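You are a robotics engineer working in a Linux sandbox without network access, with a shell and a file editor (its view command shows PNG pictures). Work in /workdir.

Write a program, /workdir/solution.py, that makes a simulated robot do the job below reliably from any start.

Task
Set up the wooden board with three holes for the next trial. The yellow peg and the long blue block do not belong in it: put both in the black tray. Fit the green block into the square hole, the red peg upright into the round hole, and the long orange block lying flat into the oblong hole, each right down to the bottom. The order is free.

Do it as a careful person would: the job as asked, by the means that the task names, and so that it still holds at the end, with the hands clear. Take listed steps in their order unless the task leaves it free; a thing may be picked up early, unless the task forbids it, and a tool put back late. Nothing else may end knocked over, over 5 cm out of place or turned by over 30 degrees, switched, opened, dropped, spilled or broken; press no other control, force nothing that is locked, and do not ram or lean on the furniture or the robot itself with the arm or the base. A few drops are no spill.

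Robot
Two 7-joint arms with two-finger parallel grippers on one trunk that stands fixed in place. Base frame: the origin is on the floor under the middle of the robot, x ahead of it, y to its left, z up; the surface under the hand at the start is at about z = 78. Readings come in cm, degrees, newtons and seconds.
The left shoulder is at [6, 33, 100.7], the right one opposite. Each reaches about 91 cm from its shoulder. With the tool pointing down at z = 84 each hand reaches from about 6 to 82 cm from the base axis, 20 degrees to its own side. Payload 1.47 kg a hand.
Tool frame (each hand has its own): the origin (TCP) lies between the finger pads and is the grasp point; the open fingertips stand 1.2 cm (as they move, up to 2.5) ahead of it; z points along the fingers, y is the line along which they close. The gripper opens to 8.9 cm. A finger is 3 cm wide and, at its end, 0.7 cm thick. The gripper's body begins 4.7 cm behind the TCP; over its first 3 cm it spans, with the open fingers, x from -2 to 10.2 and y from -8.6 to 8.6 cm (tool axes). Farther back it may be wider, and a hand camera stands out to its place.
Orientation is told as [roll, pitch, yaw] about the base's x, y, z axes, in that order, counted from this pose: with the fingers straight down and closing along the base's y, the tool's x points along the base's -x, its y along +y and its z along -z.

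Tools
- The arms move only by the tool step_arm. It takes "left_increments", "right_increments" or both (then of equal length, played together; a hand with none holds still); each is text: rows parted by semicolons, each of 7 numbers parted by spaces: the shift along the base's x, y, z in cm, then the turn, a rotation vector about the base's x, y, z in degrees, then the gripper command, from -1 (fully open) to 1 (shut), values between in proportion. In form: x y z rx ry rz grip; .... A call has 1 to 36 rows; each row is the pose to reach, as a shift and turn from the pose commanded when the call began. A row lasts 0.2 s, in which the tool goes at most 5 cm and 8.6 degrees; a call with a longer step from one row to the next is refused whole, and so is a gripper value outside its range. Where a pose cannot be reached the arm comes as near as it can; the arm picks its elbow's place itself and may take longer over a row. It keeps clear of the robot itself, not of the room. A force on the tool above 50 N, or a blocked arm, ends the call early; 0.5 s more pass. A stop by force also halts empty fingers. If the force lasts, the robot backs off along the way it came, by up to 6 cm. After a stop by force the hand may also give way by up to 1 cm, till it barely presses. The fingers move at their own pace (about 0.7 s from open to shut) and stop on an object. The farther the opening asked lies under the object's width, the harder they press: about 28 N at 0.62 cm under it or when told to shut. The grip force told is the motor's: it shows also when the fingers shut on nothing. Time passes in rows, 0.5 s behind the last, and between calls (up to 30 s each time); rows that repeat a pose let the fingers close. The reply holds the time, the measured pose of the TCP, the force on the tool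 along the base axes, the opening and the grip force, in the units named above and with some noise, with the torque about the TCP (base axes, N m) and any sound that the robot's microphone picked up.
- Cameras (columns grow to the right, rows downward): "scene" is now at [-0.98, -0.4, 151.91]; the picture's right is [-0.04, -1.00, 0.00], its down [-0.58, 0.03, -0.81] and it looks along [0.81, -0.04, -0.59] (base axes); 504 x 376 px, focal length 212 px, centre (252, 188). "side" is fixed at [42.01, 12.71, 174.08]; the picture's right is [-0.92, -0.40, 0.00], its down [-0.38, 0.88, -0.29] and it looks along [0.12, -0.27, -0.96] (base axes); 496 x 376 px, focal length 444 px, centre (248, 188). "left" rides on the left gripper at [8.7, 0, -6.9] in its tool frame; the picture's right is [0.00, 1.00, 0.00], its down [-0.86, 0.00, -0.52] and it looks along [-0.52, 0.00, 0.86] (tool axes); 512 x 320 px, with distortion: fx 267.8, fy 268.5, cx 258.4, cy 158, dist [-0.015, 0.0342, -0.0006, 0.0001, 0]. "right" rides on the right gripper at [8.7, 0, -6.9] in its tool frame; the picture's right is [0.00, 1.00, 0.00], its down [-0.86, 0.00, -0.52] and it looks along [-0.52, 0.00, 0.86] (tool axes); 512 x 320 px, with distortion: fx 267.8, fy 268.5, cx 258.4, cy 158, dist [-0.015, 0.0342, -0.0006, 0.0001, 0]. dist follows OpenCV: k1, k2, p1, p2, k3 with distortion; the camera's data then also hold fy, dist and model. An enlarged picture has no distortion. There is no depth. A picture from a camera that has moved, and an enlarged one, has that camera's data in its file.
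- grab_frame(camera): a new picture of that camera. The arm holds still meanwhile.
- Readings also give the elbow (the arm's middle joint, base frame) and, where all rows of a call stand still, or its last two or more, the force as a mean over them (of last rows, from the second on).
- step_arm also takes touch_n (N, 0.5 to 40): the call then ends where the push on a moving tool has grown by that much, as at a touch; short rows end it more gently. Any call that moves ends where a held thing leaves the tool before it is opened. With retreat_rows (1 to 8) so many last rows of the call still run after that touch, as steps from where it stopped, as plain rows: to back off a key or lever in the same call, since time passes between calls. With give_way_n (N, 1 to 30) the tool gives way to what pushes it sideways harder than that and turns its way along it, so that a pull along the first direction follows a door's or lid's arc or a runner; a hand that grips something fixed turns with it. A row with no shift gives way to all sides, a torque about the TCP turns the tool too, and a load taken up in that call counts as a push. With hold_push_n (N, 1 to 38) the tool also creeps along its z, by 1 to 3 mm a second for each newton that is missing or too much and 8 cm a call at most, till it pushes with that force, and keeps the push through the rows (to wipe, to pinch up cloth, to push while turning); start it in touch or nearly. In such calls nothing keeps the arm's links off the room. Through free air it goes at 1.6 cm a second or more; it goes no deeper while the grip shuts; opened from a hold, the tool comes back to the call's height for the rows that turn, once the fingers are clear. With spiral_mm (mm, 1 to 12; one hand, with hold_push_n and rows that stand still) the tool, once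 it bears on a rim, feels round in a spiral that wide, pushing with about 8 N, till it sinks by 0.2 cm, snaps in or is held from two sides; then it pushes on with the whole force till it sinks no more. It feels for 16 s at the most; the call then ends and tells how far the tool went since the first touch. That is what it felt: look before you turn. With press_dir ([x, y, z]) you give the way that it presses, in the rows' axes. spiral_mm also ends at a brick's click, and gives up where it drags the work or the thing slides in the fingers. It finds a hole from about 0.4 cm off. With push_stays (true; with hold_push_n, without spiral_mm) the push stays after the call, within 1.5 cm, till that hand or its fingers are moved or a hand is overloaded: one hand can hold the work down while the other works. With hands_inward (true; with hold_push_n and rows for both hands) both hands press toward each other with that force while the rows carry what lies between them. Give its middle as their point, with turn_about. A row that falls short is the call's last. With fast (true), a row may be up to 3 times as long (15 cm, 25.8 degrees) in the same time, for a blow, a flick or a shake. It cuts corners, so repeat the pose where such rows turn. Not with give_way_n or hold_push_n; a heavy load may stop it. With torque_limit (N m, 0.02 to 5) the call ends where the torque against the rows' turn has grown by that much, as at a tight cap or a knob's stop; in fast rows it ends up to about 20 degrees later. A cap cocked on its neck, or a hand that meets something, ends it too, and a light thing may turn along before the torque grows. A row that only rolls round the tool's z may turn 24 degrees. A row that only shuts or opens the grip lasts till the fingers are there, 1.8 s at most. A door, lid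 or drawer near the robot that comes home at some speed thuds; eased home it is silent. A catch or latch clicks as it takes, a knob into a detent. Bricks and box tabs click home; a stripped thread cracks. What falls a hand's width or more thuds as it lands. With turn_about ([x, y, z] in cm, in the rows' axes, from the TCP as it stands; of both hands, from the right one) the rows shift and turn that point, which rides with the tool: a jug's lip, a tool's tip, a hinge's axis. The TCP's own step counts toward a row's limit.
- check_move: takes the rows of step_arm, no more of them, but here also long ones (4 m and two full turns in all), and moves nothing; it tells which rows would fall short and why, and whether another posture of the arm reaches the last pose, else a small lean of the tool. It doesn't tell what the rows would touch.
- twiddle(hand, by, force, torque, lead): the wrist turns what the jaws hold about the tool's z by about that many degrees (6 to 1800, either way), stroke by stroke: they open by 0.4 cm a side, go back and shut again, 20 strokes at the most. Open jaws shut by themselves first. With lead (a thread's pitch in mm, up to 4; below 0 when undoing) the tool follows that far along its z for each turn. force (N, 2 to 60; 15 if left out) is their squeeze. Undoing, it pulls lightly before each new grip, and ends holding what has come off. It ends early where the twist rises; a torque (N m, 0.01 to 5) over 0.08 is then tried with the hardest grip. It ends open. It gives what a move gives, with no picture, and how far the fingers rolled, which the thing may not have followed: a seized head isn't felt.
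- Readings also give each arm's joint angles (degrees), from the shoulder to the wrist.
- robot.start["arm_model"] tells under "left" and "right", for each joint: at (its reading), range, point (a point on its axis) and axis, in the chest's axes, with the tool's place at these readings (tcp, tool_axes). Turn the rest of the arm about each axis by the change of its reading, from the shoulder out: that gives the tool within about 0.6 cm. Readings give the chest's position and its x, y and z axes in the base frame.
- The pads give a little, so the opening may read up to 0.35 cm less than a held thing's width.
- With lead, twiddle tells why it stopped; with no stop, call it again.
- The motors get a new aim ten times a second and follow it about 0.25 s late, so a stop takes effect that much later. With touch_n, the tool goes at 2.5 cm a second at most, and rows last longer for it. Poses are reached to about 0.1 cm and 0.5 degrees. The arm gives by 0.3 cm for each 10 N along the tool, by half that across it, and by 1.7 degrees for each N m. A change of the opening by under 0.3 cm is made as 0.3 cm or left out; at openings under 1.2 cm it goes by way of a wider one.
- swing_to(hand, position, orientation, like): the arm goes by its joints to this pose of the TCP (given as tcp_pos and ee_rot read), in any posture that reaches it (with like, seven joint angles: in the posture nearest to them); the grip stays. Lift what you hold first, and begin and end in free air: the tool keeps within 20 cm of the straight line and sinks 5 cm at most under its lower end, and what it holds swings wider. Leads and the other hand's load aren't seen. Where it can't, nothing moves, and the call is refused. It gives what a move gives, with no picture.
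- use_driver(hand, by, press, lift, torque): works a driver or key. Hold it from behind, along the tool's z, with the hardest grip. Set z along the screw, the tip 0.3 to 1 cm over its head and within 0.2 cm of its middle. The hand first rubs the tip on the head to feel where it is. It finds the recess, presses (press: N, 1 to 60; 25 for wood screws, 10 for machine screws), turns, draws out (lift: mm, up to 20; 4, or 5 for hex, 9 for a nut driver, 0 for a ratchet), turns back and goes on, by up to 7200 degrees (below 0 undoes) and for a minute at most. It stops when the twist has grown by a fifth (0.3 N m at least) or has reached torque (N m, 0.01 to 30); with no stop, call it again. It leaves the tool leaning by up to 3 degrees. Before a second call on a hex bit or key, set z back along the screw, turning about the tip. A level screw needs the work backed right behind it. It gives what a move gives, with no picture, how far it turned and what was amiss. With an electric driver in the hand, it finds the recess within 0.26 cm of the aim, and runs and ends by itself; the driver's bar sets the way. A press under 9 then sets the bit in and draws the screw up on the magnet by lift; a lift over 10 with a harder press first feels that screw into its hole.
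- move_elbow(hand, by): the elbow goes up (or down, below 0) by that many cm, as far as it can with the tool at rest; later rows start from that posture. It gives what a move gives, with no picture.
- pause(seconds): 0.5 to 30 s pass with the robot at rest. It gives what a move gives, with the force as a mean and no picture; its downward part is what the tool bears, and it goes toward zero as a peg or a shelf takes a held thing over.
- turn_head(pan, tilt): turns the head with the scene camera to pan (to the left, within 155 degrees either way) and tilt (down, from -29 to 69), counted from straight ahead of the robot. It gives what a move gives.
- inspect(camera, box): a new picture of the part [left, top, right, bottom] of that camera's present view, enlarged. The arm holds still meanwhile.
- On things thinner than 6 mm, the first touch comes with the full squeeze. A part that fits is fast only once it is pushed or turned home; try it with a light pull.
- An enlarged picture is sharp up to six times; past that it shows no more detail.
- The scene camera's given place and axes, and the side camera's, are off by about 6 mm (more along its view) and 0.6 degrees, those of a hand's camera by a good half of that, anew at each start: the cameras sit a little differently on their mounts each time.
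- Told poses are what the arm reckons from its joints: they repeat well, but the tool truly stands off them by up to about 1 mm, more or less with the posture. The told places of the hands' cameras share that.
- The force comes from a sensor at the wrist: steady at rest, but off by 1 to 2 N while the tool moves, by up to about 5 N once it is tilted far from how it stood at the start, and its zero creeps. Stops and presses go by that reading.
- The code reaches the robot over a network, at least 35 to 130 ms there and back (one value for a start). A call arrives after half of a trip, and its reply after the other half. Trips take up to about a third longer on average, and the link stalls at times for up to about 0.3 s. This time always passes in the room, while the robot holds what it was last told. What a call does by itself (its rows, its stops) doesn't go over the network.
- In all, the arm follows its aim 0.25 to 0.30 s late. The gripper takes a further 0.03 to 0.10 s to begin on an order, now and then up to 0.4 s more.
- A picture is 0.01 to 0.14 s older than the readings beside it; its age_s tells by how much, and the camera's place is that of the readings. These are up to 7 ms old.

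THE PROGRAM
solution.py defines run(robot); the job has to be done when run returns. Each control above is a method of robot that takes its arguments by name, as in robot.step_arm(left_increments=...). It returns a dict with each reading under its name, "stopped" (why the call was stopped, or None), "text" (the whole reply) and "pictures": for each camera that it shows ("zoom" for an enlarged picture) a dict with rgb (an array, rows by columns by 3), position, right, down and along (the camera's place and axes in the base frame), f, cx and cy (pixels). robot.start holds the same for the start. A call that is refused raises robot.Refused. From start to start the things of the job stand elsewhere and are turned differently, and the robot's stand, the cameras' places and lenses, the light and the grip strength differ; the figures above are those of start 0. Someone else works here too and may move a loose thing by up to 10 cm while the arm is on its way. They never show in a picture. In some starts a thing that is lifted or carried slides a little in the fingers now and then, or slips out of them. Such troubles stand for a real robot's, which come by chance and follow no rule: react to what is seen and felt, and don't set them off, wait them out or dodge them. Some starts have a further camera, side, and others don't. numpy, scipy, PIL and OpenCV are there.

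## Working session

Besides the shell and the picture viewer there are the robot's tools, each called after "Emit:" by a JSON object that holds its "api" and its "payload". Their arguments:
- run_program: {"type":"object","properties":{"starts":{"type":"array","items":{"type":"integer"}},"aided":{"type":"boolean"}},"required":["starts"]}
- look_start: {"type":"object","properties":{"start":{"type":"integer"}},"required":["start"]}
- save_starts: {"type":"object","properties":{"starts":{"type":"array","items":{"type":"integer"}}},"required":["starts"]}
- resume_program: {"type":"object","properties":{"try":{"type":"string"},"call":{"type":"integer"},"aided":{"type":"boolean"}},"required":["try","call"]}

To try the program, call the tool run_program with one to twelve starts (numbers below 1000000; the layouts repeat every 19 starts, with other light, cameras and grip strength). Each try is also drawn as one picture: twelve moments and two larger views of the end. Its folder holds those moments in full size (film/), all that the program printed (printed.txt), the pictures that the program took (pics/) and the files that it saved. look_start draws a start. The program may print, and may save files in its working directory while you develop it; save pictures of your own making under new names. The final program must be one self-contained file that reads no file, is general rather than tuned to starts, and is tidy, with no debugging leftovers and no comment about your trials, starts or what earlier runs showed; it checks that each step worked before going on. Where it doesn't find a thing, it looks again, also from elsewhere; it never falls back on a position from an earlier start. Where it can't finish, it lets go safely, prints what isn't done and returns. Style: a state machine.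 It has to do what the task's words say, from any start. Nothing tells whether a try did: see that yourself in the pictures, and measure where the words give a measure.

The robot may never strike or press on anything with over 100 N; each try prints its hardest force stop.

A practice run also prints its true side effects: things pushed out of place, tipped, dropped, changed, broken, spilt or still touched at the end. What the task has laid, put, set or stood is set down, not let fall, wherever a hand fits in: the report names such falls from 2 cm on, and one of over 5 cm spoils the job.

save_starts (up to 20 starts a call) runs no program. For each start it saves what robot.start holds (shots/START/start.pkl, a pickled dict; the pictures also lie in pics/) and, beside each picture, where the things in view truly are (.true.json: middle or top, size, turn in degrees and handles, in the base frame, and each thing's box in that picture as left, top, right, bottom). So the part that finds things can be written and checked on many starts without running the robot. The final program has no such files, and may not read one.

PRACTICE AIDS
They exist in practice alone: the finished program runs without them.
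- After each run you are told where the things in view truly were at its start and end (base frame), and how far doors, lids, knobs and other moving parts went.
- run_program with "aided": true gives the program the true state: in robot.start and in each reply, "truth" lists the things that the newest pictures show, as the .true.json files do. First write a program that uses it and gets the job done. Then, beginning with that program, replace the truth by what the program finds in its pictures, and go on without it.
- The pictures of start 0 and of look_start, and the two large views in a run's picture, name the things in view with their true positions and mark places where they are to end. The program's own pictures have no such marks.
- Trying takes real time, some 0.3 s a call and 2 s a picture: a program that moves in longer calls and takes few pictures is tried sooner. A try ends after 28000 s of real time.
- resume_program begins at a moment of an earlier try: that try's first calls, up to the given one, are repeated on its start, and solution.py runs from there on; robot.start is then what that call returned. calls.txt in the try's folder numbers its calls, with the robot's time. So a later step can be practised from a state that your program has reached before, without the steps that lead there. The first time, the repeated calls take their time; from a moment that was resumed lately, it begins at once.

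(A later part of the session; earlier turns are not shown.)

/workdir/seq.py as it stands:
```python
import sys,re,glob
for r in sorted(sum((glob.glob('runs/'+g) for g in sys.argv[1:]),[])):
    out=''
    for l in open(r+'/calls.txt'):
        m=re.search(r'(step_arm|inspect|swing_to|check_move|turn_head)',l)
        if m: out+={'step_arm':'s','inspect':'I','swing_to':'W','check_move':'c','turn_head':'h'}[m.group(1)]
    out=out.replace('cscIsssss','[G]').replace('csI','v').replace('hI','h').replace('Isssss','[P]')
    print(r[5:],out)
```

Emit:
{"api": "run_program", "payload": {"starts": [7001,7002,7003,7004,7005,7006]}}

```text
start 7001: the program ran to its end; ended at 339 s after 184 calls; force stops 0; side effects: none; picture: runs/028_start7001/film.png
truly, at the start (base frame, cm): round peg middle [50.0, 2.7, 81.8], turned -180.0 degrees; tray top [66.1, 4.2, 78.4], turned -65.0 degrees; long blue block middle [50.0, -9.4, 81.8], turned -180.0 degrees; green block middle [65.5, -40.9, 79.5], turned -160.0 degrees; square hole top [50.0, 2.7, 78.8], turned -180.0 degrees; round peg middle [73.3, 17.6, 81.0], turned 57.0 degrees; round hole top [50.0, -2.6, 78.8], turned -180.0 degrees; long orange block middle [63.6, -21.2, 79.5], turned 148.0 degrees; oblong hole top [50.0, -9.4, 78.8], turned -180.0 degrees; fitting board middle [50.0, -4.1, 79.3], turned -180.0 degrees; block scale tare button middle [49.9, 36.5, 79.9], slid to -0.0 (shut 0.0, open 0.2); sorting tray middle [66.1, 4.2, 79.6], turned -65.0 degrees; long red block middle [60.2, -34.5, 79.5], turned -180.0 degrees
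truly, at the end (base frame, cm): round peg middle [63.6, 7.1, 81.4], turned 174.0 degrees; tray top [66.1, 4.2, 78.4], turned -65.0 degrees; long blue block middle [66.8, 0.5, 81.4], turned 175.0 degrees; green block middle [50.2, 2.6, 80.3], turned -180.0 degrees; square hole top [50.0, 2.7, 78.8], turned 180.0 degrees; round peg middle [50.1, -2.6, 81.8], turned 56.0 degrees; round hole top [50.0, -2.6, 78.8], turned 180.0 degrees; long orange block middle [50.0, -9.4, 80.3], turned -178.0 degrees; oblong hole top [50.0, -9.4, 78.8], turned 180.0 degrees; scale power button middle [49.9, 47.5, 80.1], slid to -0.0 (shut 0.0, open 0.2); block scale tare button middle [49.9, 36.5, 79.9], slid to -0.0 (shut 0.0, open 0.2); long red block middle [60.2, -44.5, 79.5], turned -179.0 degrees; block scale middle [58.5, 42.0, 78.9], turned -90.0 degrees; orange block middle [70.0, -53.7, 79.5], turned -179.0 degrees; long red block middle [60.2, -34.5, 79.5], turned -180.0 degrees
truly, parts that move: block scale tare button slides from 0 (shut) to 2 (open) mm: -0 at the start, -0 to -0 on the way, -0 at the end; scale power button slides from 0 (shut) to 2 (open) mm: -0 at the start, -0 to -0 on the way, -0 at the end; timer reset button slides from 0 (shut) to 3 (open) mm: -0 at the start, -0 to -0 on the way, -0 at the end; timer stop button slides from 0 (shut) to 3 (open) mm: -0 at the start, -0 to -0 on the way, -0 at the end; block box lid turns from 0 (shut) to 104 (open) degrees: -0 at the start, -0 to -0 on the way, -0 at the end; timer start button slides from 0 (shut) to 3 (open) mm: -0 at the start, -0 to -0 on the way, -0 at the end
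All five pieces are in place.

start 7002: the program ran to its end; ended at 323 s after 184 calls; force stops 0; side effects: none; picture: runs/028_start7002/film.png
truly, at the start (base frame, cm): round peg middle [55.0, -4.3, 81.8], turned -180.0 degrees; tray top [74.9, -3.7, 78.4], turned 146.0 degrees; long blue block middle [55.0, -16.4, 81.8], turned -180.0 degrees; green block middle [77.6, -48.4, 79.5], turned 26.0 degrees; square hole top [55.0, -4.3, 78.8], turned -180.0 degrees; round peg middle [72.2, 16.0, 81.0], turned 25.0 degrees; round hole top [55.0, -9.6, 78.8], turned -180.0 degrees; long orange block middle [58.4, -25.6, 79.5], turned -135.0 degrees; oblong hole top [55.0, -16.4, 78.8], turned -180.0 degrees; long red block middle [65.2, -41.5, 79.5], turned -180.0 degrees; long red block middle [65.2, -51.5, 79.5], turned -179.0 degrees; fitting board middle [55.0, -11.1, 79.3], turned -180.0 degrees; purple block middle [75.2, -41.0, 79.5], turned 178.0 degrees; block scale tare button middle [54.9, 36.5, 79.9], slid to -0.0 (shut 0.0, open 0.2)
truly, at the end (base frame, cm): round peg middle [71.5, -2.6, 81.4], turned 178.0 degrees; tray top [74.9, -3.7, 78.4], turned 146.0 degrees; long blue block middle [77.4, -6.5, 81.4], turned 176.0 degrees; green block middle [55.0, -4.4, 80.3], turned 0.0 degrees; square hole top [55.0, -4.3, 78.8], turned -180.0 degrees; round peg middle [55.0, -9.7, 81.8], turned 25.0 degrees; round hole top [55.0, -9.6, 78.8], turned -180.0 degrees; long orange block middle [55.0, -16.5, 80.3], turned -180.0 degrees; oblong hole top [55.0, -16.4, 78.8], turned -180.0 degrees; scale power button middle [54.9, 47.5, 80.1], slid to -0.0 (shut 0.0, open 0.2); block scale tare button middle [54.9, 36.5, 79.9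], slid to -0.0 (shut 0.0, open 0.2); long red block middle [65.2, -51.5, 79.5], turned -179.0 degrees; block scale middle [63.5, 42.0, 78.9], turned -90.0 degrees; long red block middle [65.2, -41.5, 79.5], turned -180.0 degrees
truly, parts that move: block scale tare button slides from 0 (shut) to 2 (open) mm: -0 at the start, -0 to -0 on the way, -0 at the end; scale power button slides from 0 (shut) to 2 (open) mm: -0 at the start, -0 to -0 on the way, -0 at the end; block box lid turns from 0 (shut) to 104 (open) degrees: -0 at the start, -0 to -0 on the way, -0 at the end
All five pieces are in place.

start 7003: the program ran to its end; ended at 332 s after 185 calls; force stops 0; side effects: none; picture: runs/028_start7003/film.png
truly, at the start (base frame, cm): round peg middle [43.4, 11.8, 81.8], turned 180.0 degrees; tray top [61.0, 17.9, 78.4], turned 160.0 degrees; long blue block middle [43.4, -0.3, 81.8], turned 180.0 degrees; green block middle [64.3, -32.2, 79.5], turned -23.0 degrees; square hole top [43.4, 11.8, 78.8], turned 180.0 degrees; round peg middle [59.8, 29.1, 81.0], turned -58.0 degrees; round hole top [43.4, 6.5, 78.8], turned 180.0 degrees; long orange block middle [54.1, -10.8, 79.5], turned 136.0 degrees; oblong hole top [43.4, -0.3, 78.8], turned 180.0 degrees; fitting board middle [43.4, 5.0, 79.3], turned 180.0 degrees; long red block middle [53.6, -25.4, 79.5], turned 180.0 degrees; block scale tare button middle [49.9, 41.5, 79.9], slid to -0.0 (shut 0.0, open 0.2); sorting tray middle [61.0, 17.9, 79.6], turned 160.0 degrees; long red block middle [53.6, -35.4, 79.5], turned -179.0 degrees; purple block middle [63.6, -24.9, 79.5], turned 178.0 degrees; scale power button middle [49.9, 52.5, 80.1], slid to -0.0 (shut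 0.0, open 0.2)
truly, at the end (base frame, cm): round peg middle [57.2, 18.1, 81.4], turned 175.0 degrees; tray top [61.0, 17.9, 78.4], turned 160.0 degrees; long blue block middle [64.1, 15.8, 81.4], turned 175.0 degrees; green block middle [43.6, 11.8, 80.3], turned 0.0 degrees; square hole top [43.4, 11.8, 78.8], turned -180.0 degrees; round peg middle [43.4, 6.5, 81.8], turned -58.0 degrees; round hole top [43.4, 6.5, 78.8], turned -180.0 degrees; long orange block middle [43.4, -0.3, 80.3], turned 180.0 degrees; oblong hole top [43.4, -0.3, 78.8], turned -180.0 degrees; scale power button middle [49.9, 52.5, 80.1], slid to -0.0 (shut 0.0, open 0.2); block scale tare button middle [49.9, 41.5, 79.9], slid to -0.0 (shut 0.0, open 0.2); block scale middle [58.5, 47.0, 78.9], turned -90.0 degrees; long red block middle [53.6, -35.4, 79.5], turned -179.0 degrees; orange block middle [63.4, -44.6, 79.5], turned -179.0 degrees
truly, parts that move: block scale tare button slides from 0 (shut) to 2 (open) mm: -0 at the start, -0 to -0 on the way, -0 at the end; scale power button slides from 0 (shut) to 2 (open) mm: -0 at the start, -0 to -0 on the way, -0 at the end; block box lid turns from 0 (shut) to 104 (open) degrees: -0 at the start, -0 to -0 on the way, -0 at the end; timer reset button slides from 0 (shut) to 3 (open) mm: -0 at the start, -0 to -0 on the way, -0 at the end; timer stop button slides from 0 (shut) to 3 (open) mm: -0 at the start, -0 to -0 on the way, -0 at the end; timer start button slides from 0 (shut) to 3 (open) mm: -0 at the start, -0 to -0 on the way, -0 at the end
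All five pieces are in place.

start 7004: the program ran to its end; ended at 323 s after 170 calls; force stops 0; side effects: none; picture: runs/028_start7004/film.png
truly, at the start (base frame, cm): round peg middle [50.0, -1.9, 81.8], turned 180.0 degrees; tray top [67.6, -16.7, 78.4], turned 110.0 degrees; long blue block middle [50.0, -14.0, 81.8], turned 180.0 degrees; green block middle [65.2, -42.3, 79.5], turned -119.0 degrees; square hole top [50.0, -1.9, 78.8], turned 180.0 degrees; round peg middle [71.8, 3.6, 81.0], turned 32.0 degrees; round hole top [50.0, -7.2, 78.8], turned 180.0 degrees; long orange block middle [52.2, -26.3, 79.5], turned 14.0 degrees; oblong hole top [50.0, -14.0, 78.8], turned 180.0 degrees; fitting board middle [50.0, -8.7, 79.3], turned 180.0 degrees; long red block middle [60.2, -39.1, 79.5], turned 180.0 degrees; long red block middle [60.2, -49.1, 79.5], turned -179.0 degrees; block scale tare button middle [49.9, 31.5, 79.9], slid to -0.0 (shut 0.0, open 0.2); purple block middle [70.2, -38.6, 79.5], turned 178.0 degrees; sorting tray middle [67.6, -16.7, 79.6], turned 110.0 degrees; block scale middle [58.5, 37.0, 78.9], turned -90.0 degrees
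truly, at the end (base frame, cm): round peg middle [65.5, -13.7, 81.4], turned -174.0 degrees; tray top [67.6, -16.7, 78.4], turned 110.0 degrees; long blue block middle [68.0, -20.4, 81.4], turned -175.0 degrees; green block middle [50.1, -2.0, 80.3], turned -90.0 degrees; square hole top [50.0, -1.9, 78.8], turned 180.0 degrees; round peg middle [50.1, -7.2, 81.8], turned 33.0 degrees; round hole top [50.0, -7.2, 78.8], turned 180.0 degrees; long orange block middle [50.1, -14.0, 80.3], turned 0.0 degrees; oblong hole top [50.0, -14.0, 78.8], turned 180.0 degrees; scale power button middle [49.9, 42.5, 80.1], slid to -0.0 (shut 0.0, open 0.2); long red block middle [60.2, -49.1, 79.5], turned -179.0 degrees; block scale tare button middle [49.9, 31.5, 79.9], slid to -0.0 (shut 0.0, open 0.2); long red block middle [60.2, -39.1, 79.5], turned 180.0 degrees; block scale middle [58.5, 37.0, 78.9], turned -90.0 degrees; orange block middle [70.0, -58.3, 79.5], turned -179.0 degrees
truly, parts that move: block scale tare button slides from 0 (shut) to 2 (open) mm: -0 at the start, -0 to -0 on the way, -0 at the end; scale power button slides from 0 (shut) to 2 (open) mm: -0 at the start, -0 to -0 on the way, -0 at the end; timer reset button slides from 0 (shut) to 3 (open) mm: -0 at the start, -0 to -0 on the way, -0 at the end; timer stop button slides from 0 (shut) to 3 (open) mm: -0 at the start, -0 to -0 on the way, -0 at the end; timer start button slides from 0 (shut) to 3 (open) mm: -0 at the start, -0 to -0 on the way, -0 at the end; block box lid turns from 0 (shut) to 104 (open) degrees: -0 at the start, -0 to -0 on the way, -0 at the end
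All five pieces are in place.

start 7005: the program ran to its end; ended at 317 s after 184 calls; force stops 0; side effects: none; picture: runs/028_start7005/film.png
truly, at the start (base frame, cm): round peg middle [50.0, -3.7, 81.8], turned 180.0 degrees; tray top [68.7, -4.4, 78.4], turned 121.0 degrees; long blue block middle [50.0, -15.8, 81.8], turned 180.0 degrees; green block middle [73.7, -49.8, 79.5], turned -14.0 degrees; square hole top [50.0, -3.7, 78.8], turned 180.0 degrees; round peg middle [67.6, 19.0, 81.0], turned 172.0 degrees; round hole top [50.0, -9.0, 78.8], turned 180.0 degrees; long orange block middle [63.2, -23.0, 79.5], turned -145.0 degrees; oblong hole top [50.0, -15.8, 78.8], turned 180.0 degrees; block scale tare button middle [49.9, 36.5, 79.9], slid to -0.0 (shut 0.0, open 0.2); fitting board middle [50.0, -10.5, 79.3], turned 180.0 degrees; sorting tray middle [68.7, -4.4, 79.6], turned 121.0 degrees; block scale middle [58.5, 42.0, 78.9], turned -90.0 degrees; long red block middle [60.2, -40.9, 79.5], turned 180.0 degrees; long red block middle [60.2, -50.9, 79.5], turned -179.0 degrees
truly, at the end (base frame, cm): round peg middle [66.0, -2.0, 81.4], turned -178.0 degrees; tray top [68.7, -4.4, 78.4], turned 121.0 degrees; long blue block middle [69.8, -8.0, 81.4], turned -179.0 degrees; green block middle [49.8, -3.7, 80.3], turned 0.0 degrees; square hole top [50.0, -3.7, 78.8], turned 180.0 degrees; round peg middle [50.0, -9.1, 81.8], turned 173.0 degrees; round hole top [50.0, -9.0, 78.8], turned 180.0 degrees; long orange block middle [49.8, -15.9, 80.3], turned 180.0 degrees; oblong hole top [50.0, -15.8, 78.8], turned 180.0 degrees; long red block middle [60.2, -50.9, 79.5], turned -179.0 degrees; block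 scale tare button middle [49.9, 36.5, 79.9], slid to -0.0 (shut 0.0, open 0.2); block scale middle [58.5, 42.0, 78.9], turned -90.0 degrees; long red block middle [60.2, -40.9, 79.5], turned 180.0 degrees; orange block middle [70.0, -60.1, 79.5], turned -179.0 degrees
truly, parts that move: block scale tare button slides from 0 (shut) to 2 (open) mm: -0 at the start, -0 to -0 on the way, -0 at the end; scale power button slides from 0 (shut) to 2 (open) mm: -0 at the start, -0 to -0 on the way, -0 at the end; timer reset button slides from 0 (shut) to 3 (open) mm: -0 at the start, -0 to -0 on the way, -0 at the end; timer stop button slides from 0 (shut) to 3 (open) mm: -0 at the start, -0 to -0 on the way, -0 at the end; block box lid turns from 0 (shut) to 104 (open) degrees: -0 at the start, -0 to -0 on the way, -0 at the end; timer start button slides from 0 (shut) to 3 (open) mm: -0 at the start, -0 to -0 on the way, -0 at the end
All five pieces are in place.

start 7006: the program ran to its end; ended at 347 s after 184 calls; force stops 0; side effects: none; picture: runs/028_start7006/film.png
truly, at the start (base frame, cm): round peg middle [37.0, 16.8, 81.8], turned 180.0 degrees; tray top [68.8, 4.3, 78.4], turned -37.0 degrees; long blue block middle [37.0, 4.7, 81.8], turned 180.0 degrees; green block middle [65.4, -27.1, 79.5], turned 98.0 degrees; square hole top [37.0, 16.8, 78.8], turned 180.0 degrees; round peg middle [64.6, 36.3, 81.0], turned 10.0 degrees; round hole top [37.0, 11.5, 78.8], turned 180.0 degrees; long orange block middle [44.8, -0.2, 79.5], turned 26.0 degrees; oblong hole top [37.0, 4.7, 78.8], turned 180.0 degrees; long red block middle [47.2, -20.4, 79.5], turned 180.0 degrees; purple block middle [57.2, -19.9, 79.5],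 turned 178.0 degrees; long red block middle [47.2, -30.4, 79.5], turned -179.0 degrees; purple block middle [67.0, -19.6, 79.5], turned 179.0 degrees; fitting board middle [37.0, 10.0, 79.3], turned 180.0 degrees; orange block middle [57.0, -39.6, 79.5], turned -179.0 degrees; sorting tray middle [68.8, 4.3, 79.6], turned -37.0 degrees
truly, at the end (base frame, cm): round peg middle [65.2, 5.7, 81.4], turned -173.0 degrees; tray top [68.8, 4.3, 78.4], turned -37.0 degrees; long blue block middle [71.2, 1.3, 81.4], turned 172.0 degrees; green block middle [37.0, 17.0, 80.3], turned 90.0 degrees; square hole top [37.0, 16.8, 78.8], turned 180.0 degrees; round peg middle [37.0, 11.6, 81.8], turned 10.0 degrees; round hole top [37.0, 11.5, 78.8], turned 180.0 degrees; long orange block middle [37.0, 4.9, 80.3], turned 0.0 degrees; oblong hole top [37.0, 4.7, 78.8], turned 180.0 degrees; scale power button middle [54.9, 57.5, 80.1], slid to -0.0 (shut 0.0, open 0.2); block scale tare button middle [54.9, 46.5, 79.9], slid to -0.0 (shut 0.0, open 0.2); block scale middle [63.5, 52.0, 78.9], turned -90.0 degrees; orange block middle [57.0, -39.6, 79.5], turned -179.0 degrees; long red block middle [47.2, -30.4, 79.5], turned -179.0 degrees
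truly, parts that move: scale power button slides from 0 (shut) to 2 (open) mm: -0 at the start, -0 to -0 on the way, -0 at the end; block scale tare button slides from 0 (shut) to 2 (open) mm: -0 at the start, -0 to -0 on the way, -0 at the end; block box lid turns from 0 (shut) to 104 (open) degrees: -0 at the start, -0 to -0 on the way, -0 at the end; timer stop button slides from 0 (shut) to 3 (open) mm: -0 at the start, -0 to -0 on the way, -0 at the end; timer reset button slides from 0 (shut) to 3 (open) mm: -0 at the start, -0 to -0 on the way, -0 at the end
All five pieces are in place.
```

Emit:
{"api": "run_program", "payload": {"starts": [7007,7008,7009,7010,7011,7012]}}

```text
start 7007: the program ran to its end; ended at 320 s after 184 calls; force stops 0; side effects: none; picture: runs/029_start7007/film.png
truly, at the start (base frame, cm): round peg middle [50.0, 6.9, 81.8], turned 180.0 degrees; tray top [69.1, 3.8, 78.4], turned -16.0 degrees; long blue block middle [50.0, -5.2, 81.8], turned 180.0 degrees; green block middle [67.5, -42.8, 79.5], turned 116.0 degrees; square hole top [50.0, 6.9, 78.8], turned 180.0 degrees; round peg middle [70.6, 26.8, 81.0], turned -129.0 degrees; round hole top [50.0, 1.6, 78.8], turned 180.0 degrees; long orange block middle [56.5, -16.6, 79.5], turned -82.0 degrees; oblong hole top [50.0, -5.2, 78.8], turned 180.0 degrees; fitting board middle [50.0, 0.1, 79.3], turned 180.0 degrees; long red block middle [60.2, -30.3, 79.5], turned 180.0 degrees; block scale tare button middle [49.9, 41.5, 79.9], slid to -0.0 (shut 0.0, open 0.2); sorting tray middle [69.1, 3.8, 79.6], turned -16.0 degrees; long red block middle [60.2, -40.3, 79.5], turned -179.0 degrees; purple block middle [70.2, -29.8, 79.5], turned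 178.0 degrees; block scale middle [58.5, 47.0, 78.9], turned -90.0 degrees
truly, at the end (base frame, cm): round peg middle [65.5, 3.8, 81.4], turned 179.0 degrees; tray top [69.1, 3.8, 78.4], turned -16.0 degrees; long blue block middle [72.4, 1.9, 81.4], turned -165.0 degrees; green block middle [50.0, 6.9, 80.3], turned 179.0 degrees; square hole top [50.0, 6.9, 78.8], turned 180.0 degrees; round peg middle [50.0, 1.6, 81.8], turned -128.0 degrees; round hole top [50.0, 1.6, 78.8], turned 180.0 degrees; long orange block middle [50.0, -5.1, 80.3], turned -1.0 degrees; oblong hole top [50.0, -5.2, 78.8], turned 180.0 degrees; block scale tare button middle [49.9, 41.5, 79.9], slid to -0.0 (shut 0.0, open 0.2); block scale middle [58.5, 47.0, 78.9], turned -90.0 degrees; long red block middle [60.2, -40.3, 79.5], turned -179.0 degrees; orange block middle [70.0, -49.5, 79.5], turned -179.0 degrees
truly, parts that move: block scale tare button slides from 0 (shut) to 2 (open) mm: -0 at the start, -0 to -0 on the way, -0 at the end; scale power button slides from 0 (shut) to 2 (open) mm: -0 at the start, -0 to -0 on the way, -0 at the end; timer reset button slides from 0 (shut) to 3 (open) mm: -0 at the start, -0 to -0 on the way, -0 at the end; timer stop button slides from 0 (shut) to 3 (open) mm: -0 at the start, -0 to -0 on the way, -0 at the end; block box lid turns from 0 (shut) to 104 (open) degrees: -0 at the start, -0 to -0 on the way, -0 at the end; timer start button slides from 0 (shut) to 3 (open) mm: -0 at the start, -0 to -0 on the way, -0 at the end
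All five pieces are in place.

start 7008: the program ran to its end; ended at 330 s after 184 calls; force stops 0; side effects: none; picture: runs/029_start7008/film.png
truly, at the start (base frame, cm): round peg middle [50.0, 7.7, 81.8], turned 180.0 degrees; tray top [69.3, -1.8, 78.4], turned 51.0 degrees; long blue block middle [50.0, -4.4, 81.8], turned 180.0 degrees; green block middle [71.4, -43.9, 79.5], turned 117.0 degrees; square hole top [50.0, 7.7, 78.8], turned 180.0 degrees; round peg middle [71.7, 16.7, 81.0], turned 60.0 degrees; round hole top [50.0, 2.4, 78.8], turned 180.0 degrees; long orange block middle [57.9, -18.7, 79.5], turned -63.0 degrees; oblong hole top [50.0, -4.4, 78.8], turned 180.0 degrees; fitting board middle [50.0, 0.9, 79.3], turned 180.0 degrees; long red block middle [60.2, -29.5, 79.5], turned 180.0 degrees; block scale tare button middle [49.9, 41.5, 79.9], slid to -0.0 (shut 0.0, open 0.2); long red block middle [60.2, -39.5, 79.5], turned -179.0 degrees; purple block middle [70.2, -29.0, 79.5], turned 178.0 degrees; sorting tray middle [69.3, -1.8, 79.6], turned 51.0 degrees; block scale middle [58.5, 47.0, 78.9], turned -90.0 degrees
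truly, at the end (base frame, cm): round peg middle [66.5, -4.0, 81.4], turned -176.0 degrees; tray top [69.3, -1.8, 78.4], turned 51.0 degrees; long blue block middle [70.8, 1.6, 81.4], turned 171.0 degrees; green block middle [50.0, 7.8, 80.3], turned 93.0 degrees; square hole top [50.0, 7.7, 78.8], turned 180.0 degrees; round peg middle [50.0, 2.3, 81.8], turned 60.0 degrees; round hole top [50.0, 2.4, 78.8], turned 180.0 degrees; long orange block middle [50.1, -4.4, 80.3], turned 0.0 degrees; oblong hole top [50.0, -4.4, 78.8], turned 180.0 degrees; block scale tare button middle [49.9, 41.5, 79.9], slid to -0.0 (shut 0.0, open 0.2); block scale middle [58.5, 47.0, 78.9], turned -90.0 degrees; long red block middle [60.2, -39.5, 79.5], turned -179.0 degrees; orange block middle [69.9, -48.8, 79.5], turned -178.0 degrees
truly, parts that move: block scale tare button slides from 0 (shut) to 2 (open) mm: -0 at the start, -0 to -0 on the way, -0 at the end; scale power button slides from 0 (shut) to 2 (open) mm: -0 at the start, -0 to -0 on the way, -0 at the end; timer reset button slides from 0 (shut) to 3 (open) mm: -0 at the start, -0 to -0 on the way, -0 at the end; block box lid turns from 0 (shut) to 104 (open) degrees: -0 at the start, -0 to -0 on the way, -0 at the end
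All five pieces are in place.

start 7009: the program ran to its end; ended at 318 s after 184 calls; force stops 0; side effects: none; picture: runs/029_start7009/film.png
truly, at the start (base frame, cm): round peg middle [50.0, 9.3, 81.8], turned -180.0 degrees; tray top [68.2, 2.4, 78.4], turned 154.0 degrees; long blue block middle [50.0, -2.8, 81.8], turned -180.0 degrees; green block middle [71.6, -39.4, 79.5], turned -152.0 degrees; square hole top [50.0, 9.3, 78.8], turned -180.0 degrees; round peg middle [61.9, 23.4, 81.0], turned 171.0 degrees; round hole top [50.0, 4.0, 78.8], turned -180.0 degrees; long orange block middle [59.0, -9.2, 79.5], turned 92.0 degrees; oblong hole top [50.0, -2.8, 78.8], turned -180.0 degrees; fitting board middle [50.0, 2.5, 79.3], turned -180.0 degrees; long red block middle [60.2, -27.9, 79.5], turned -180.0 degrees
truly, at the end (base frame, cm): round peg middle [64.6, 3.0, 81.4], turned -177.0 degrees; tray top [68.2, 2.4, 78.4], turned 154.0 degrees; long blue block middle [71.1, -0.1, 81.4], turned 169.0 degrees; green block middle [50.1, 9.3, 80.3], turned 180.0 degrees; square hole top [50.0, 9.3, 78.8], turned 180.0 degrees; round peg middle [50.1, 4.0, 81.8], turned 171.0 degrees; round hole top [50.0, 4.0, 78.8], turned 180.0 degrees; long orange block middle [50.1, -2.8, 80.3], turned -180.0 degrees; oblong hole top [50.0, -2.8, 78.8], turned 180.0 degrees; scale power button middle [49.9, 57.5, 80.1], slid to -0.0 (shut 0.0, open 0.2); block scale tare button middle [49.9, 46.5, 79.9], slid to -0.0 (shut 0.0, open 0.2); block scale middle [58.5, 52.0, 78.9], turned -90.0 degrees; long red block middle [60.2, -37.9, 79.5], turned -179.0 degrees; orange block middle [70.0, -47.1, 79.5], turned -179.0 degrees
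truly, parts that move: scale power button slides from 0 (shut) to 2 (open) mm: -0 at the start, -0 to -0 on the way, -0 at the end; block scale tare button slides from 0 (shut) to 2 (open) mm: -0 at the start, -0 to -0 on the way, -0 at the end; timer reset button slides from 0 (shut) to 3 (open) mm: -0 at the start, -0 to -0 on the way, -0 at the end; block box lid turns from 0 (shut) to 104 (open) degrees: -0 at the start, -0 to -0 on the way, -0 at the end
All five pieces are in place.

start 7010: the program ran to its end; ended at 323 s after 186 calls; force stops 0; side effects: none; picture: runs/029_start7010/film.png
truly, at the start (base frame, cm): round peg middle [60.0, 15.3, 81.8], turned 180.0 degrees; tray top [73.9, 12.0, 78.4], turned -91.0 degrees; long blue block middle [60.0, 3.2, 81.8], turned 180.0 degrees; green block middle [86.6, -29.3, 79.5], turned 107.0 degrees; square hole top [60.0, 15.3, 78.8], turned 180.0 degrees; round peg middle [80.9, 30.8, 81.0], turned 108.0 degrees; round hole top [60.0, 10.0, 78.8], turned 180.0 degrees; long orange block middle [68.2, -7.3, 79.5], turned -32.0 degrees; oblong hole top [60.0, 3.2, 78.8], turned 180.0 degrees; block scale tare button middle [59.9, 41.5, 79.9], slid to -0.0 (shut 0.0, open 0.2); fitting board middle [60.0, 8.5, 79.3], turned 180.0 degrees
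truly, at the end (base frame, cm): round peg middle [73.1, 15.3, 81.4], turned 179.0 degrees; tray top [73.9, 12.0, 78.4], turned -91.0 degrees; long blue block middle [73.0, 8.5, 81.4], turned 179.0 degrees; green block middle [60.1, 15.5, 80.3], turned 90.0 degrees; square hole top [60.0, 15.3, 78.8], turned -180.0 degrees; round peg middle [60.1, 10.0, 81.8], turned 108.0 degrees; round hole top [60.0, 10.0, 78.8], turned -180.0 degrees; long orange block middle [60.0, 3.3, 80.3], turned 0.0 degrees; oblong hole top [60.0, 3.2, 78.8], turned -180.0 degrees; scale power button middle [59.9, 52.5, 80.1], slid to -0.0 (shut 0.0, open 0.2); block scale tare button middle [59.9, 41.5, 79.9], slid to -0.0 (shut 0.0, open 0.2); block scale middle [68.5, 47.0, 78.9], turned -90.0 degrees
truly, parts that move: block scale tare button slides from 0 (shut) to 2 (open) mm: -0 at the start, -0 to -0 on the way, -0 at the end; scale power button slides from 0 (shut) to 2 (open) mm: -0 at the start, -0 to -0 on the way, -0 at the end; block box lid turns from 0 (shut) to 104 (open) degrees: -0 at the start, -0 to -0 on the way, -0 at the end
All five pieces are in place.

start 7011: the program ran to its end; ended at 322 s after 184 calls; force stops 0; side effects: none; picture: runs/029_start7011/film.png
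truly, at the start (base frame, cm): round peg middle [53.4, 6.8, 81.8], turned 180.0 degrees; tray top [68.2, -5.1, 78.4], turned -172.0 degrees; long blue block middle [53.4, -5.3, 81.8], turned 180.0 degrees; green block middle [76.7, -41.3, 79.5], turned -46.0 degrees; square hole top [53.4, 6.8, 78.8], turned 180.0 degrees; round peg middle [66.4, 11.6, 81.0], turned 139.0 degrees; round hole top [53.4, 1.5, 78.8], turned 180.0 degrees; long orange block middle [58.1, -18.5, 79.5], turned -21.0 degrees; oblong hole top [53.4, -5.3, 78.8], turned 180.0 degrees; fitting board middle [53.4, 0.0, 79.3], turned 180.0 degrees; block scale tare button middle [49.9, 36.5, 79.9], slid to -0.0 (shut 0.0, open 0.2); long red block middle [63.6, -30.4, 79.5], turned 180.0 degrees; block scale middle [58.5, 42.0, 78.9], turned -90.0 degrees; sorting tray middle [68.2, -5.1, 79.6], turned -172.0 degrees; scale power button middle [49.9, 47.5, 80.1], slid to -0.0 (shut 0.0, open 0.2); long red block middle [63.6, -40.4, 79.5], turned -179.0 degrees
truly, at the end (base frame, cm): round peg middle [64.5, -4.7, 81.4], turned 173.0 degrees; tray top [68.2, -5.1, 78.4], turned -172.0 degrees; long blue block middle [72.0, -5.4, 81.4], turned -171.0 degrees; green block middle [53.5, 6.6, 80.3], turned -90.0 degrees; square hole top [53.4, 6.8, 78.8], turned 180.0 degrees; round peg middle [53.4, 1.4, 81.8], turned 140.0 degrees; round hole top [53.4, 1.5, 78.8], turned 180.0 degrees; long orange block middle [53.4, -5.3, 80.3], turned 1.0 degrees; oblong hole top [53.4, -5.3, 78.8], turned 180.0 degrees; scale power button middle [49.9, 47.5, 80.1], slid to -0.0 (shut 0.0, open 0.2); block scale tare button middle [49.9, 36.5, 79.9], slid to -0.0 (shut 0.0, open 0.2); block scale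 middle [58.5, 42.0, 78.9], turned -90.0 degrees; long red block middle [63.6, -40.4, 79.5], turned -179.0 degrees
truly, parts that move: block scale tare button slides from 0 (shut) to 2 (open) mm: -0 at the start, -0 to -0 on the way, -0 at the end; scale power button slides from 0 (shut) to 2 (open) mm: -0 at the start, -0 to -0 on the way, -0 at the end; timer reset button slides from 0 (shut) to 3 (open) mm: -0 at the start, -0 to -0 on the way, -0 at the end; block box lid turns from 0 (shut) to 104 (open) degrees: -0 at the start, -0 to -0 on the way, -0 at the end; timer stop button slides from 0 (shut) to 3 (open) mm: -0 at the start, -0 to -0 on the way, -0 at the end; timer start button slides from 0 (shut) to 3 (open) mm: -0 at the start, -0 to -0 on the way, -0 at the end
All five pieces are in place.

start 7012: the program ran to its end; ended at 321 s after 184 calls; force stops 0; side effects: none; picture: runs/029_start7012/film.png
truly, at the start (base frame, cm): round peg middle [50.0, 13.3, 81.8], turned 180.0 degrees; tray top [67.5, 17.6, 78.4], turned 20.0 degrees; long blue block middle [50.0, 1.2, 81.8], turned 180.0 degrees; green block middle [65.4, -37.4, 79.5], turned 42.0 degrees; square hole top [50.0, 13.3, 78.8], turned 180.0 degrees; round peg middle [69.9, 30.1, 81.0], turned -108.0 degrees; round hole top [50.0, 8.0, 78.8], turned 180.0 degrees; long orange block middle [56.5, -12.6, 79.5], turned 35.0 degrees; oblong hole top [50.0, 1.2, 78.8], turned 180.0 degrees; fitting board middle [50.0, 6.5, 79.3], turned 180.0 degrees; long red block middle [60.2, -23.9, 79.5], turned 180.0 degrees; long red block middle [60.2, -33.9, 79.5], turned -179.0 degrees; sorting tray middle [67.5, 17.6, 79.6], turned 20.0 degrees; purple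 block middle [70.2, -23.4, 79.5], turned 178.0 degrees; block scale tare button middle [49.9, 46.5, 79.9], slid to -0.0 (shut 0.0, open 0.2)
truly, at the end (base frame, cm): round peg middle [63.9, 17.3, 81.4], turned -175.0 degrees; tray top [67.5, 17.6, 78.4], turned 20.0 degrees; long blue block middle [71.3, 17.8, 81.4], turned -175.0 degrees; green block middle [49.9, 13.2, 80.3], turned 90.0 degrees; square hole top [50.0, 13.3, 78.8], turned -180.0 degrees; round peg middle [50.1, 8.0, 81.8], turned -112.0 degrees; round hole top [50.0, 8.0, 78.8], turned -180.0 degrees; long orange block middle [50.0, 1.2, 80.3], turned 1.0 degrees; oblong hole top [50.0, 1.2, 78.8], turned -180.0 degrees; block scale tare button middle [49.9, 46.5, 79.9], slid to -0.0 (shut 0.0, open 0.2); block scale middle [58.5, 52.0, 78.9], turned -90.0 degrees; long red block middle [60.2, -33.9, 79.5], turned -179.0 degrees
truly, parts that move: block scale tare button slides from 0 (shut) to 2 (open) mm: -0 at the start, -0 to -0 on the way, -0 at the end; scale power button slides from 0 (shut) to 2 (open) mm: -0 at the start, -0 to -0 on the way, -0 at the end; block box lid turns from 0 (shut) to 104 (open) degrees: -0 at the start, -0 to -0 on the way, -0 at the end; turntable platter turns from 0 (shut) to 360 (open) degrees: 0 at the start, 0 to 0 on the way, 0 at the end
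All five pieces are in place.
```

Emit:
{"api": "run_program", "payload": {"starts": [7013,7014,7015,7016,7017,7018]}}

```text
start 7013: the program ran to its end; ended at 325 s after 185 calls; force stops 0; side effects: none; picture: runs/030_start7013/film.png
truly, at the start (base frame, cm): round peg middle [42.8, 11.8, 81.8], turned 180.0 degrees; tray top [65.1, 4.8, 78.4], turned -25.0 degrees; long blue block middle [42.8, -0.3, 81.8], turned 180.0 degrees; green block middle [59.2, -35.8, 79.5], turned 89.0 degrees; square hole top [42.8, 11.8, 78.8], turned 180.0 degrees; round peg middle [56.6, 27.7, 81.0], turned 15.0 degrees; round hole top [42.8, 6.5, 78.8], turned 180.0 degrees; long orange block middle [45.4, -13.2, 79.5], turned -64.0 degrees; oblong hole top [42.8, -0.3, 78.8], turned 180.0 degrees; fitting board middle [42.8, 5.0, 79.3], turned 180.0 degrees; block scale tare button middle [49.9, 41.5, 79.9], slid to -0.0 (shut 0.0, open 0.2); long red block middle [53.0, -25.4, 79.5], turned 180.0 degrees; sorting tray middle [65.1, 4.8, 79.6], turned -25.0 degrees; block scale middle [58.5, 47.0, 78.9], turned -90.0 degrees; scale power button middle [49.9, 52.5, 80.1], slid to -0.0 (shut 0.0, open 0.2); long red block middle [53.0, -35.4, 79.5], turned -179.0 degrees
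truly, at the end (base frame, cm): round peg middle [61.4, 5.4, 81.4], turned -176.0 degrees; tray top [65.1, 4.8, 78.4], turned -25.0 degrees; long blue block middle [68.0, 2.4, 81.4], turned 170.0 degrees; green block middle [42.6, 11.7, 80.3], turned 89.0 degrees; square hole top [42.8, 11.8, 78.8], turned 180.0 degrees; round peg middle [42.8, 6.5, 81.8], turned 13.0 degrees; round hole top [42.8, 6.5, 78.8], turned 180.0 degrees; long orange block middle [42.8, -0.2, 80.3], turned 0.0 degrees; oblong hole top [42.8, -0.3, 78.8], turned 180.0 degrees; scale power button middle [49.9, 52.5, 80.1], slid to -0.0 (shut 0.0, open 0.2); block scale tare button middle [49.9, 41.5, 79.9], slid to -0.0 (shut 0.0, open 0.2); block scale middle [58.5, 47.0, 78.9], turned -90.0 degrees; long red block middle [53.0, -35.4, 79.5], turned -179.0 degrees; orange block middle [62.8, -44.6, 79.5], turned -179.0 degrees
truly, parts that move: block scale tare button slides from 0 (shut) to 2 (open) mm: -0 at the start, -0 to -0 on the way, -0 at the end; scale power button slides from 0 (shut) to 2 (open) mm: -0 at the start, -0 to -0 on the way, -0 at the end; timer reset button slides from 0 (shut) to 3 (open) mm: -0 at the start, -0 to -0 on the way, -0 at the end; timer stop button slides from 0 (shut) to 3 (open) mm: -0 at the start, -0 to -0 on the way, -0 at the end; block box lid turns from 0 (shut) to 104 (open) degrees: -0 at the start, -0 to -0 on the way, -0 at the end
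All five pieces are in place.

start 7014: the program ran to its end; ended at 333 s after 184 calls; force stops 0; side effects: none; picture: runs/030_start7014/film.png
truly, at the start (base frame, cm): round peg middle [54.6, 16.8, 81.8], turned 180.0 degrees; tray top [70.8, 18.2, 78.4], turned 105.0 degrees; long blue block middle [54.6, 4.7, 81.8], turned 180.0 degrees; green block middle [68.5, -37.8, 79.5], turned 74.0 degrees; square hole top [54.6, 16.8, 78.8], turned 180.0 degrees; round peg middle [67.1, 32.2, 81.0], turned 2.0 degrees; round hole top [54.6, 11.5, 78.8], turned 180.0 degrees; long orange block middle [58.7, -7.3, 79.5], turned -18.0 degrees; oblong hole top [54.6, 4.7, 78.8], turned 180.0 degrees; long red block middle [64.8, -20.4, 79.5], turned 180.0 degrees; fitting board middle [54.6, 10.0, 79.3], turned 180.0 degrees; long red block middle [64.8, -30.4, 79.5], turned -179.0 degrees; purple block middle [74.8, -19.9, 79.5], turned 178.0 degrees; sorting tray middle [70.8, 18.2, 79.6], turned 105.0 degrees
truly, at the end (base frame, cm): round peg middle [69.0, 21.3, 81.4], turned -180.0 degrees; tray top [70.8, 18.2, 78.4], turned 105.0 degrees; long blue block middle [71.0, 14.4, 81.4], turned -179.0 degrees; green block middle [54.7, 16.7, 80.3], turned 90.0 degrees; square hole top [54.6, 16.8, 78.8], turned 180.0 degrees; round peg middle [54.6, 11.4, 81.8], turned 2.0 degrees; round hole top [54.6, 11.5, 78.8], turned 180.0 degrees; long orange block middle [54.6, 4.8, 80.3], turned 0.0 degrees; oblong hole top [54.6, 4.7, 78.8], turned 180.0 degrees; scale power button middle [64.9, 57.5, 80.1], slid to -0.0 (shut 0.0, open 0.2); block scale tare button middle [64.9, 46.5, 79.9], slid to -0.0 (shut 0.0, open 0.2)
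truly, parts that move: scale power button slides from 0 (shut) to 2 (open) mm: -0 at the start, -0 to -0 on the way, -0 at the end; block scale tare button slides from 0 (shut) to 2 (open) mm: -0 at the start, -0 to -0 on the way, -0 at the end; block box lid turns from 0 (shut) to 104 (open) degrees: -0 at the start, -0 to -0 on the way, -0 at the end
All five pieces are in place.

start 7015: the program ran to its end; ended at 329 s after 184 calls; force stops 0; side effects: none; picture: runs/030_start7015/film.png
truly, at the start (base frame, cm): round peg middle [50.0, 2.7, 81.8], turned 180.0 degrees; tray top [67.5, 11.7, 78.4], turned 91.0 degrees; long blue block middle [50.0, -9.4, 81.8], turned 180.0 degrees; green block middle [65.2, -40.8, 79.5], turned -57.0 degrees; square hole top [50.0, 2.7, 78.8], turned 180.0 degrees; round peg middle [64.6, 23.7, 81.0], turned 96.0 degrees; round hole top [50.0, -2.6, 78.8], turned 180.0 degrees; long orange block middle [57.3, -22.5, 79.5], turned -107.0 degrees; oblong hole top [50.0, -9.4, 78.8], turned 180.0 degrees; fitting board middle [50.0, -4.1, 79.3], turned 180.0 degrees; sorting tray middle [67.5, 11.7, 79.6], turned 91.0 degrees; long red block middle [60.2, -34.5, 79.5], turned 180.0 degrees
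truly, at the end (base frame, cm): round peg middle [66.6, 8.1, 81.4], turned -179.0 degrees; tray top [67.5, 11.7, 78.4], turned 91.0 degrees; long blue block middle [66.5, 15.3, 81.4], turned -179.0 degrees; green block middle [49.9, 2.7, 80.3], turned -90.0 degrees; square hole top [50.0, 2.7, 78.8], turned 180.0 degrees; round peg middle [50.0, -2.5, 81.8], turned 96.0 degrees; round hole top [50.0, -2.6, 78.8], turned 180.0 degrees; long orange block middle [50.1, -9.3, 80.3], turned -1.0 degrees; oblong hole top [50.0, -9.4, 78.8], turned 180.0 degrees; scale power button middle [49.9, 52.5, 80.1], slid to -0.0 (shut 0.0, open 0.2); block scale tare button middle [49.9, 41.5, 79.9], slid to -0.0 (shut 0.0, open 0.2); block scale middle [58.5, 47.0, 78.9], turned -90.0 degrees; long red block middle [60.2, -44.5, 79.5], turned -179.0 degrees; orange block middle [70.0, -53.7, 79.5], turned -179.0 degrees; long red block middle [60.2, -34.5, 79.5], turned 180.0 degrees
truly, parts that move: scale power button slides from 0 (shut) to 2 (open) mm: -0 at the start, -0 to -0 on the way, -0 at the end; block scale tare button slides from 0 (shut) to 2 (open) mm: -0 at the start, -0 to -0 on the way, -0 at the end; block box lid turns from 0 (shut) to 104 (open) degrees: -0 at the start, -0 to -0 on the way, -0 at the end
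All five pieces are in place.

start 7016: the program ran to its end; ended at 328 s after 184 calls; force stops 0; side effects: none; picture: runs/030_start7016/film.png
truly, at the start (base frame, cm): round peg middle [50.0, 11.6, 81.8], turned -180.0 degrees; tray top [66.8, 12.2, 78.4], turned -10.0 degrees; long blue block middle [50.0, -0.5, 81.8], turned -180.0 degrees; green block middle [78.0, -33.9, 79.5], turned 137.0 degrees; square hole top [50.0, 11.6, 78.8], turned -180.0 degrees; round peg middle [69.7, 25.7, 81.0], turned 158.0 degrees; round hole top [50.0, 6.3, 78.8], turned -180.0 degrees; long orange block middle [58.8, -18.2, 79.5], turned -106.0 degrees; oblong hole top [50.0, -0.5, 78.8], turned -180.0 degrees; fitting board middle [50.0, 4.8, 79.3], turned -180.0 degrees; long red block middle [60.2, -25.6, 79.5], turned -180.0 degrees; sorting tray middle [66.8, 12.2, 79.6], turned -10.0 degrees
truly, at the end (base frame, cm): round peg middle [63.1, 11.9, 81.4], turned -175.0 degrees; tray top [66.8, 12.2, 78.4], turned -10.0 degrees; long blue block middle [70.6, 12.5, 81.4], turned -175.0 degrees; green block middle [50.1, 11.6, 80.3], turned 180.0 degrees; square hole top [50.0, 11.6, 78.8], turned -180.0 degrees; round peg middle [50.0, 6.3, 81.8], turned 158.0 degrees; round hole top [50.0, 6.3, 78.8], turned -180.0 degrees; long orange block middle [50.0, -0.5, 80.3], turned 0.0 degrees; oblong hole top [50.0, -0.5, 78.8], turned -180.0 degrees; scale power button middle [49.9, 57.5, 80.1], slid to -0.0 (shut 0.0, open 0.2); block scale tare button middle [49.9, 46.5, 79.9], slid to -0.0 (shut 0.0, open 0.2); block scale middle [58.5, 52.0, 78.9], turned -90.0 degrees; long red block middle [60.2, -35.6, 79.5], turned -179.0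 degrees
truly, parts that move: scale power button slides from 0 (shut) to 2 (open) mm: -0 at the start, -0 to -0 on the way, -0 at the end; block scale tare button slides from 0 (shut) to 2 (open) mm: -0 at the start, -0 to -0 on the way, -0 at the end; block box lid turns from 0 (shut) to 104 (open) degrees: -0 at the start, -0 to -0 on the way, -0 at the end
All five pieces are in place.

start 7017: the program ran to its end; ended at 336 s after 186 calls; force stops 0; side effects: none; picture: runs/030_start7017/film.png
truly, at the start (base frame, cm): round peg middle [50.0, 10.4, 81.8], turned 180.0 degrees; tray top [65.3, 1.1, 78.4], turned -7.0 degrees; long blue block middle [50.0, -1.7, 81.8], turned 180.0 degrees; green block middle [68.1, -40.6, 79.5], turned -70.0 degrees; square hole top [50.0, 10.4, 78.8], turned 180.0 degrees; round peg middle [75.5, 20.1, 81.0], turned -117.0 degrees; round hole top [50.0, 5.1, 78.8], turned 180.0 degrees; long orange block middle [52.1, -20.4, 79.5], turned 158.0 degrees; oblong hole top [50.0, -1.7, 78.8], turned 180.0 degrees; long red block middle [60.2, -26.8, 79.5], turned 180.0 degrees; fitting board middle [50.0, 3.6, 79.3], turned 180.0 degrees; long red block middle [60.2, -36.8, 79.5], turned -179.0 degrees; purple block middle [70.2, -26.3, 79.5], turned 178.0 degrees; sorting tray middle [65.3, 1.1, 79.6], turned -7.0 degrees
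truly, at the end (base frame, cm): round peg middle [61.7, 2.5, 81.4], turned -172.0 degrees; tray top [65.3, 1.1, 78.4], turned -7.0 degrees; long blue block middle [68.9, 0.7, 81.4], turned 173.0 degrees; green block middle [49.8, 10.4, 80.3], turned -90.0 degrees; square hole top [50.0, 10.4, 78.8], turned 180.0 degrees; round peg middle [50.0, 5.1, 81.8], turned -116.0 degrees; round hole top [50.0, 5.1, 78.8], turned 180.0 degrees; long orange block middle [50.0, -1.7, 80.3], turned -179.0 degrees; oblong hole top [50.0, -1.7, 78.8], turned 180.0 degrees; block scale tare button middle [49.9, 46.5, 79.9], slid to -0.0 (shut 0.0, open 0.2); block scale middle [58.5, 52.0, 78.9], turned -90.0 degrees; long red block middle [60.2, -36.8, 79.5], turned -179.0 degrees; orange block middle [70.0, -46.0, 79.5], turned -179.0 degrees
truly, parts that move: scale power button slides from 0 (shut) to 2 (open) mm: -0 at the start, -0 to -0 on the way, -0 at the end; block scale tare button slides from 0 (shut) to 2 (open) mm: -0 at the start, -0 to -0 on the way, -0 at the end; timer reset button slides from 0 (shut) to 3 (open) mm: -0 at the start, -0 to -0 on the way, -0 at the end; timer stop button slides from 0 (shut) to 3 (open) mm: -0 at the start, -0 to -0 on the way, -0 at the end; timer start button slides from 0 (shut) to 3 (open) mm: -0 at the start, -0 to -0 on the way, -0 at the end; block box lid turns from 0 (shut) to 104 (open) degrees: -0 at the start, -0 to -0 on the way, -0 at the end
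All five pieces are in place.

start 7018: the program ran to its end; ended at 331 s after 185 calls; force stops 0; side effects: none; picture: runs/030_start7018/film.png
truly, at the start (base frame, cm): round peg middle [53.6, 11.8, 81.8], turned -180.0 degrees; tray top [68.2, -4.6, 78.4], turned -105.0 degrees; long blue block middle [53.6, -0.3, 81.8], turned -180.0 degrees; green block middle [69.1, -27.1, 79.5], turned -6.0 degrees; square hole top [53.6, 11.8, 78.8], turned -180.0 degrees; round peg middle [73.1, 17.4, 81.0], turned -127.0 degrees; round hole top [53.6, 6.5, 78.8], turned -180.0 degrees; long orange block middle [55.2, -23.1, 79.5], turned 164.0 degrees; oblong hole top [53.6, -0.3, 78.8], turned -180.0 degrees; fitting board middle [53.6, 5.0, 79.3], turned -180.0 degrees; block scale tare button middle [49.9, 41.5, 79.9], slid to -0.0 (shut 0.0, open 0.2); sorting tray middle [68.2, -4.6, 79.6], turned -105.0 degrees; block scale middle [58.5, 47.0, 78.9], turned -90.0 degrees; long red block middle [63.8, -25.4, 79.5], turned -180.0 degrees; scale power button middle [49.9, 52.5, 80.1], slid to -0.0 (shut 0.0, open 0.2)
truly, at the end (base frame, cm): round peg middle [68.2, -0.8, 81.4], turned 179.0 degrees; tray top [68.2, -4.6, 78.4], turned -105.0 degrees; long blue block middle [66.4, -7.9, 81.4], turned -180.0 degrees; green block middle [53.5, 11.9, 80.3], turned 0.0 degrees; square hole top [53.6, 11.8, 78.8], turned -180.0 degrees; round peg middle [53.7, 6.5, 81.8], turned -128.0 degrees; round hole top [53.6, 6.5, 78.8], turned -180.0 degrees; long orange block middle [53.6, -0.3, 80.3], turned 180.0 degrees; oblong hole top [53.6, -0.3, 78.8], turned -180.0 degrees; scale power button middle [49.9, 52.5, 80.1], slid to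 -0.0 (shut 0.0, open 0.2); block scale tare button middle [49.9, 41.5, 79.9], slid to -0.0 (shut 0.0, open 0.2); block scale middle [58.5, 47.0, 78.9], turned -90.0 degrees
truly, parts that move: block scale tare button slides from 0 (shut) to 2 (open) mm: -0 at the start, -0 to -0 on the way, -0 at the end; scale power button slides from 0 (shut) to 2 (open) mm: -0 at the start, -0 to -0 on the way, -0 at the end; block box lid turns from 0 (shut) to 104 (open) degrees: -0 at the start, -0 to -0 on the way, -0 at the end; turntable platter turns from 0 (shut) to 360 (open) degrees: 0 at the start, 0 to 0 on the way, 0 at the end
All five pieces are in place.
```

```bash
cd /workdir && python seq.py '028*' '029*' '030*' | grep -E 'Is|\]s|\]I'; cmp solution.py runs/030_start7018/solution.py && echo same
```

```text
029_start7010 WWhhhWIvvvvvvvv[G][P]vvvv[G][P]vvWWIvvvvvv[G][P]vvWIv[G]Is[P]vvWWIv[G][P]vvvvW
030_start7017 WWhhhWIvvvvvvvv[G][P]vvvv[G]Is[P]vvWWIvvvvvv[G][P]vvWIv[G][P]vvWWIv[G][P]vvvvW
same
```

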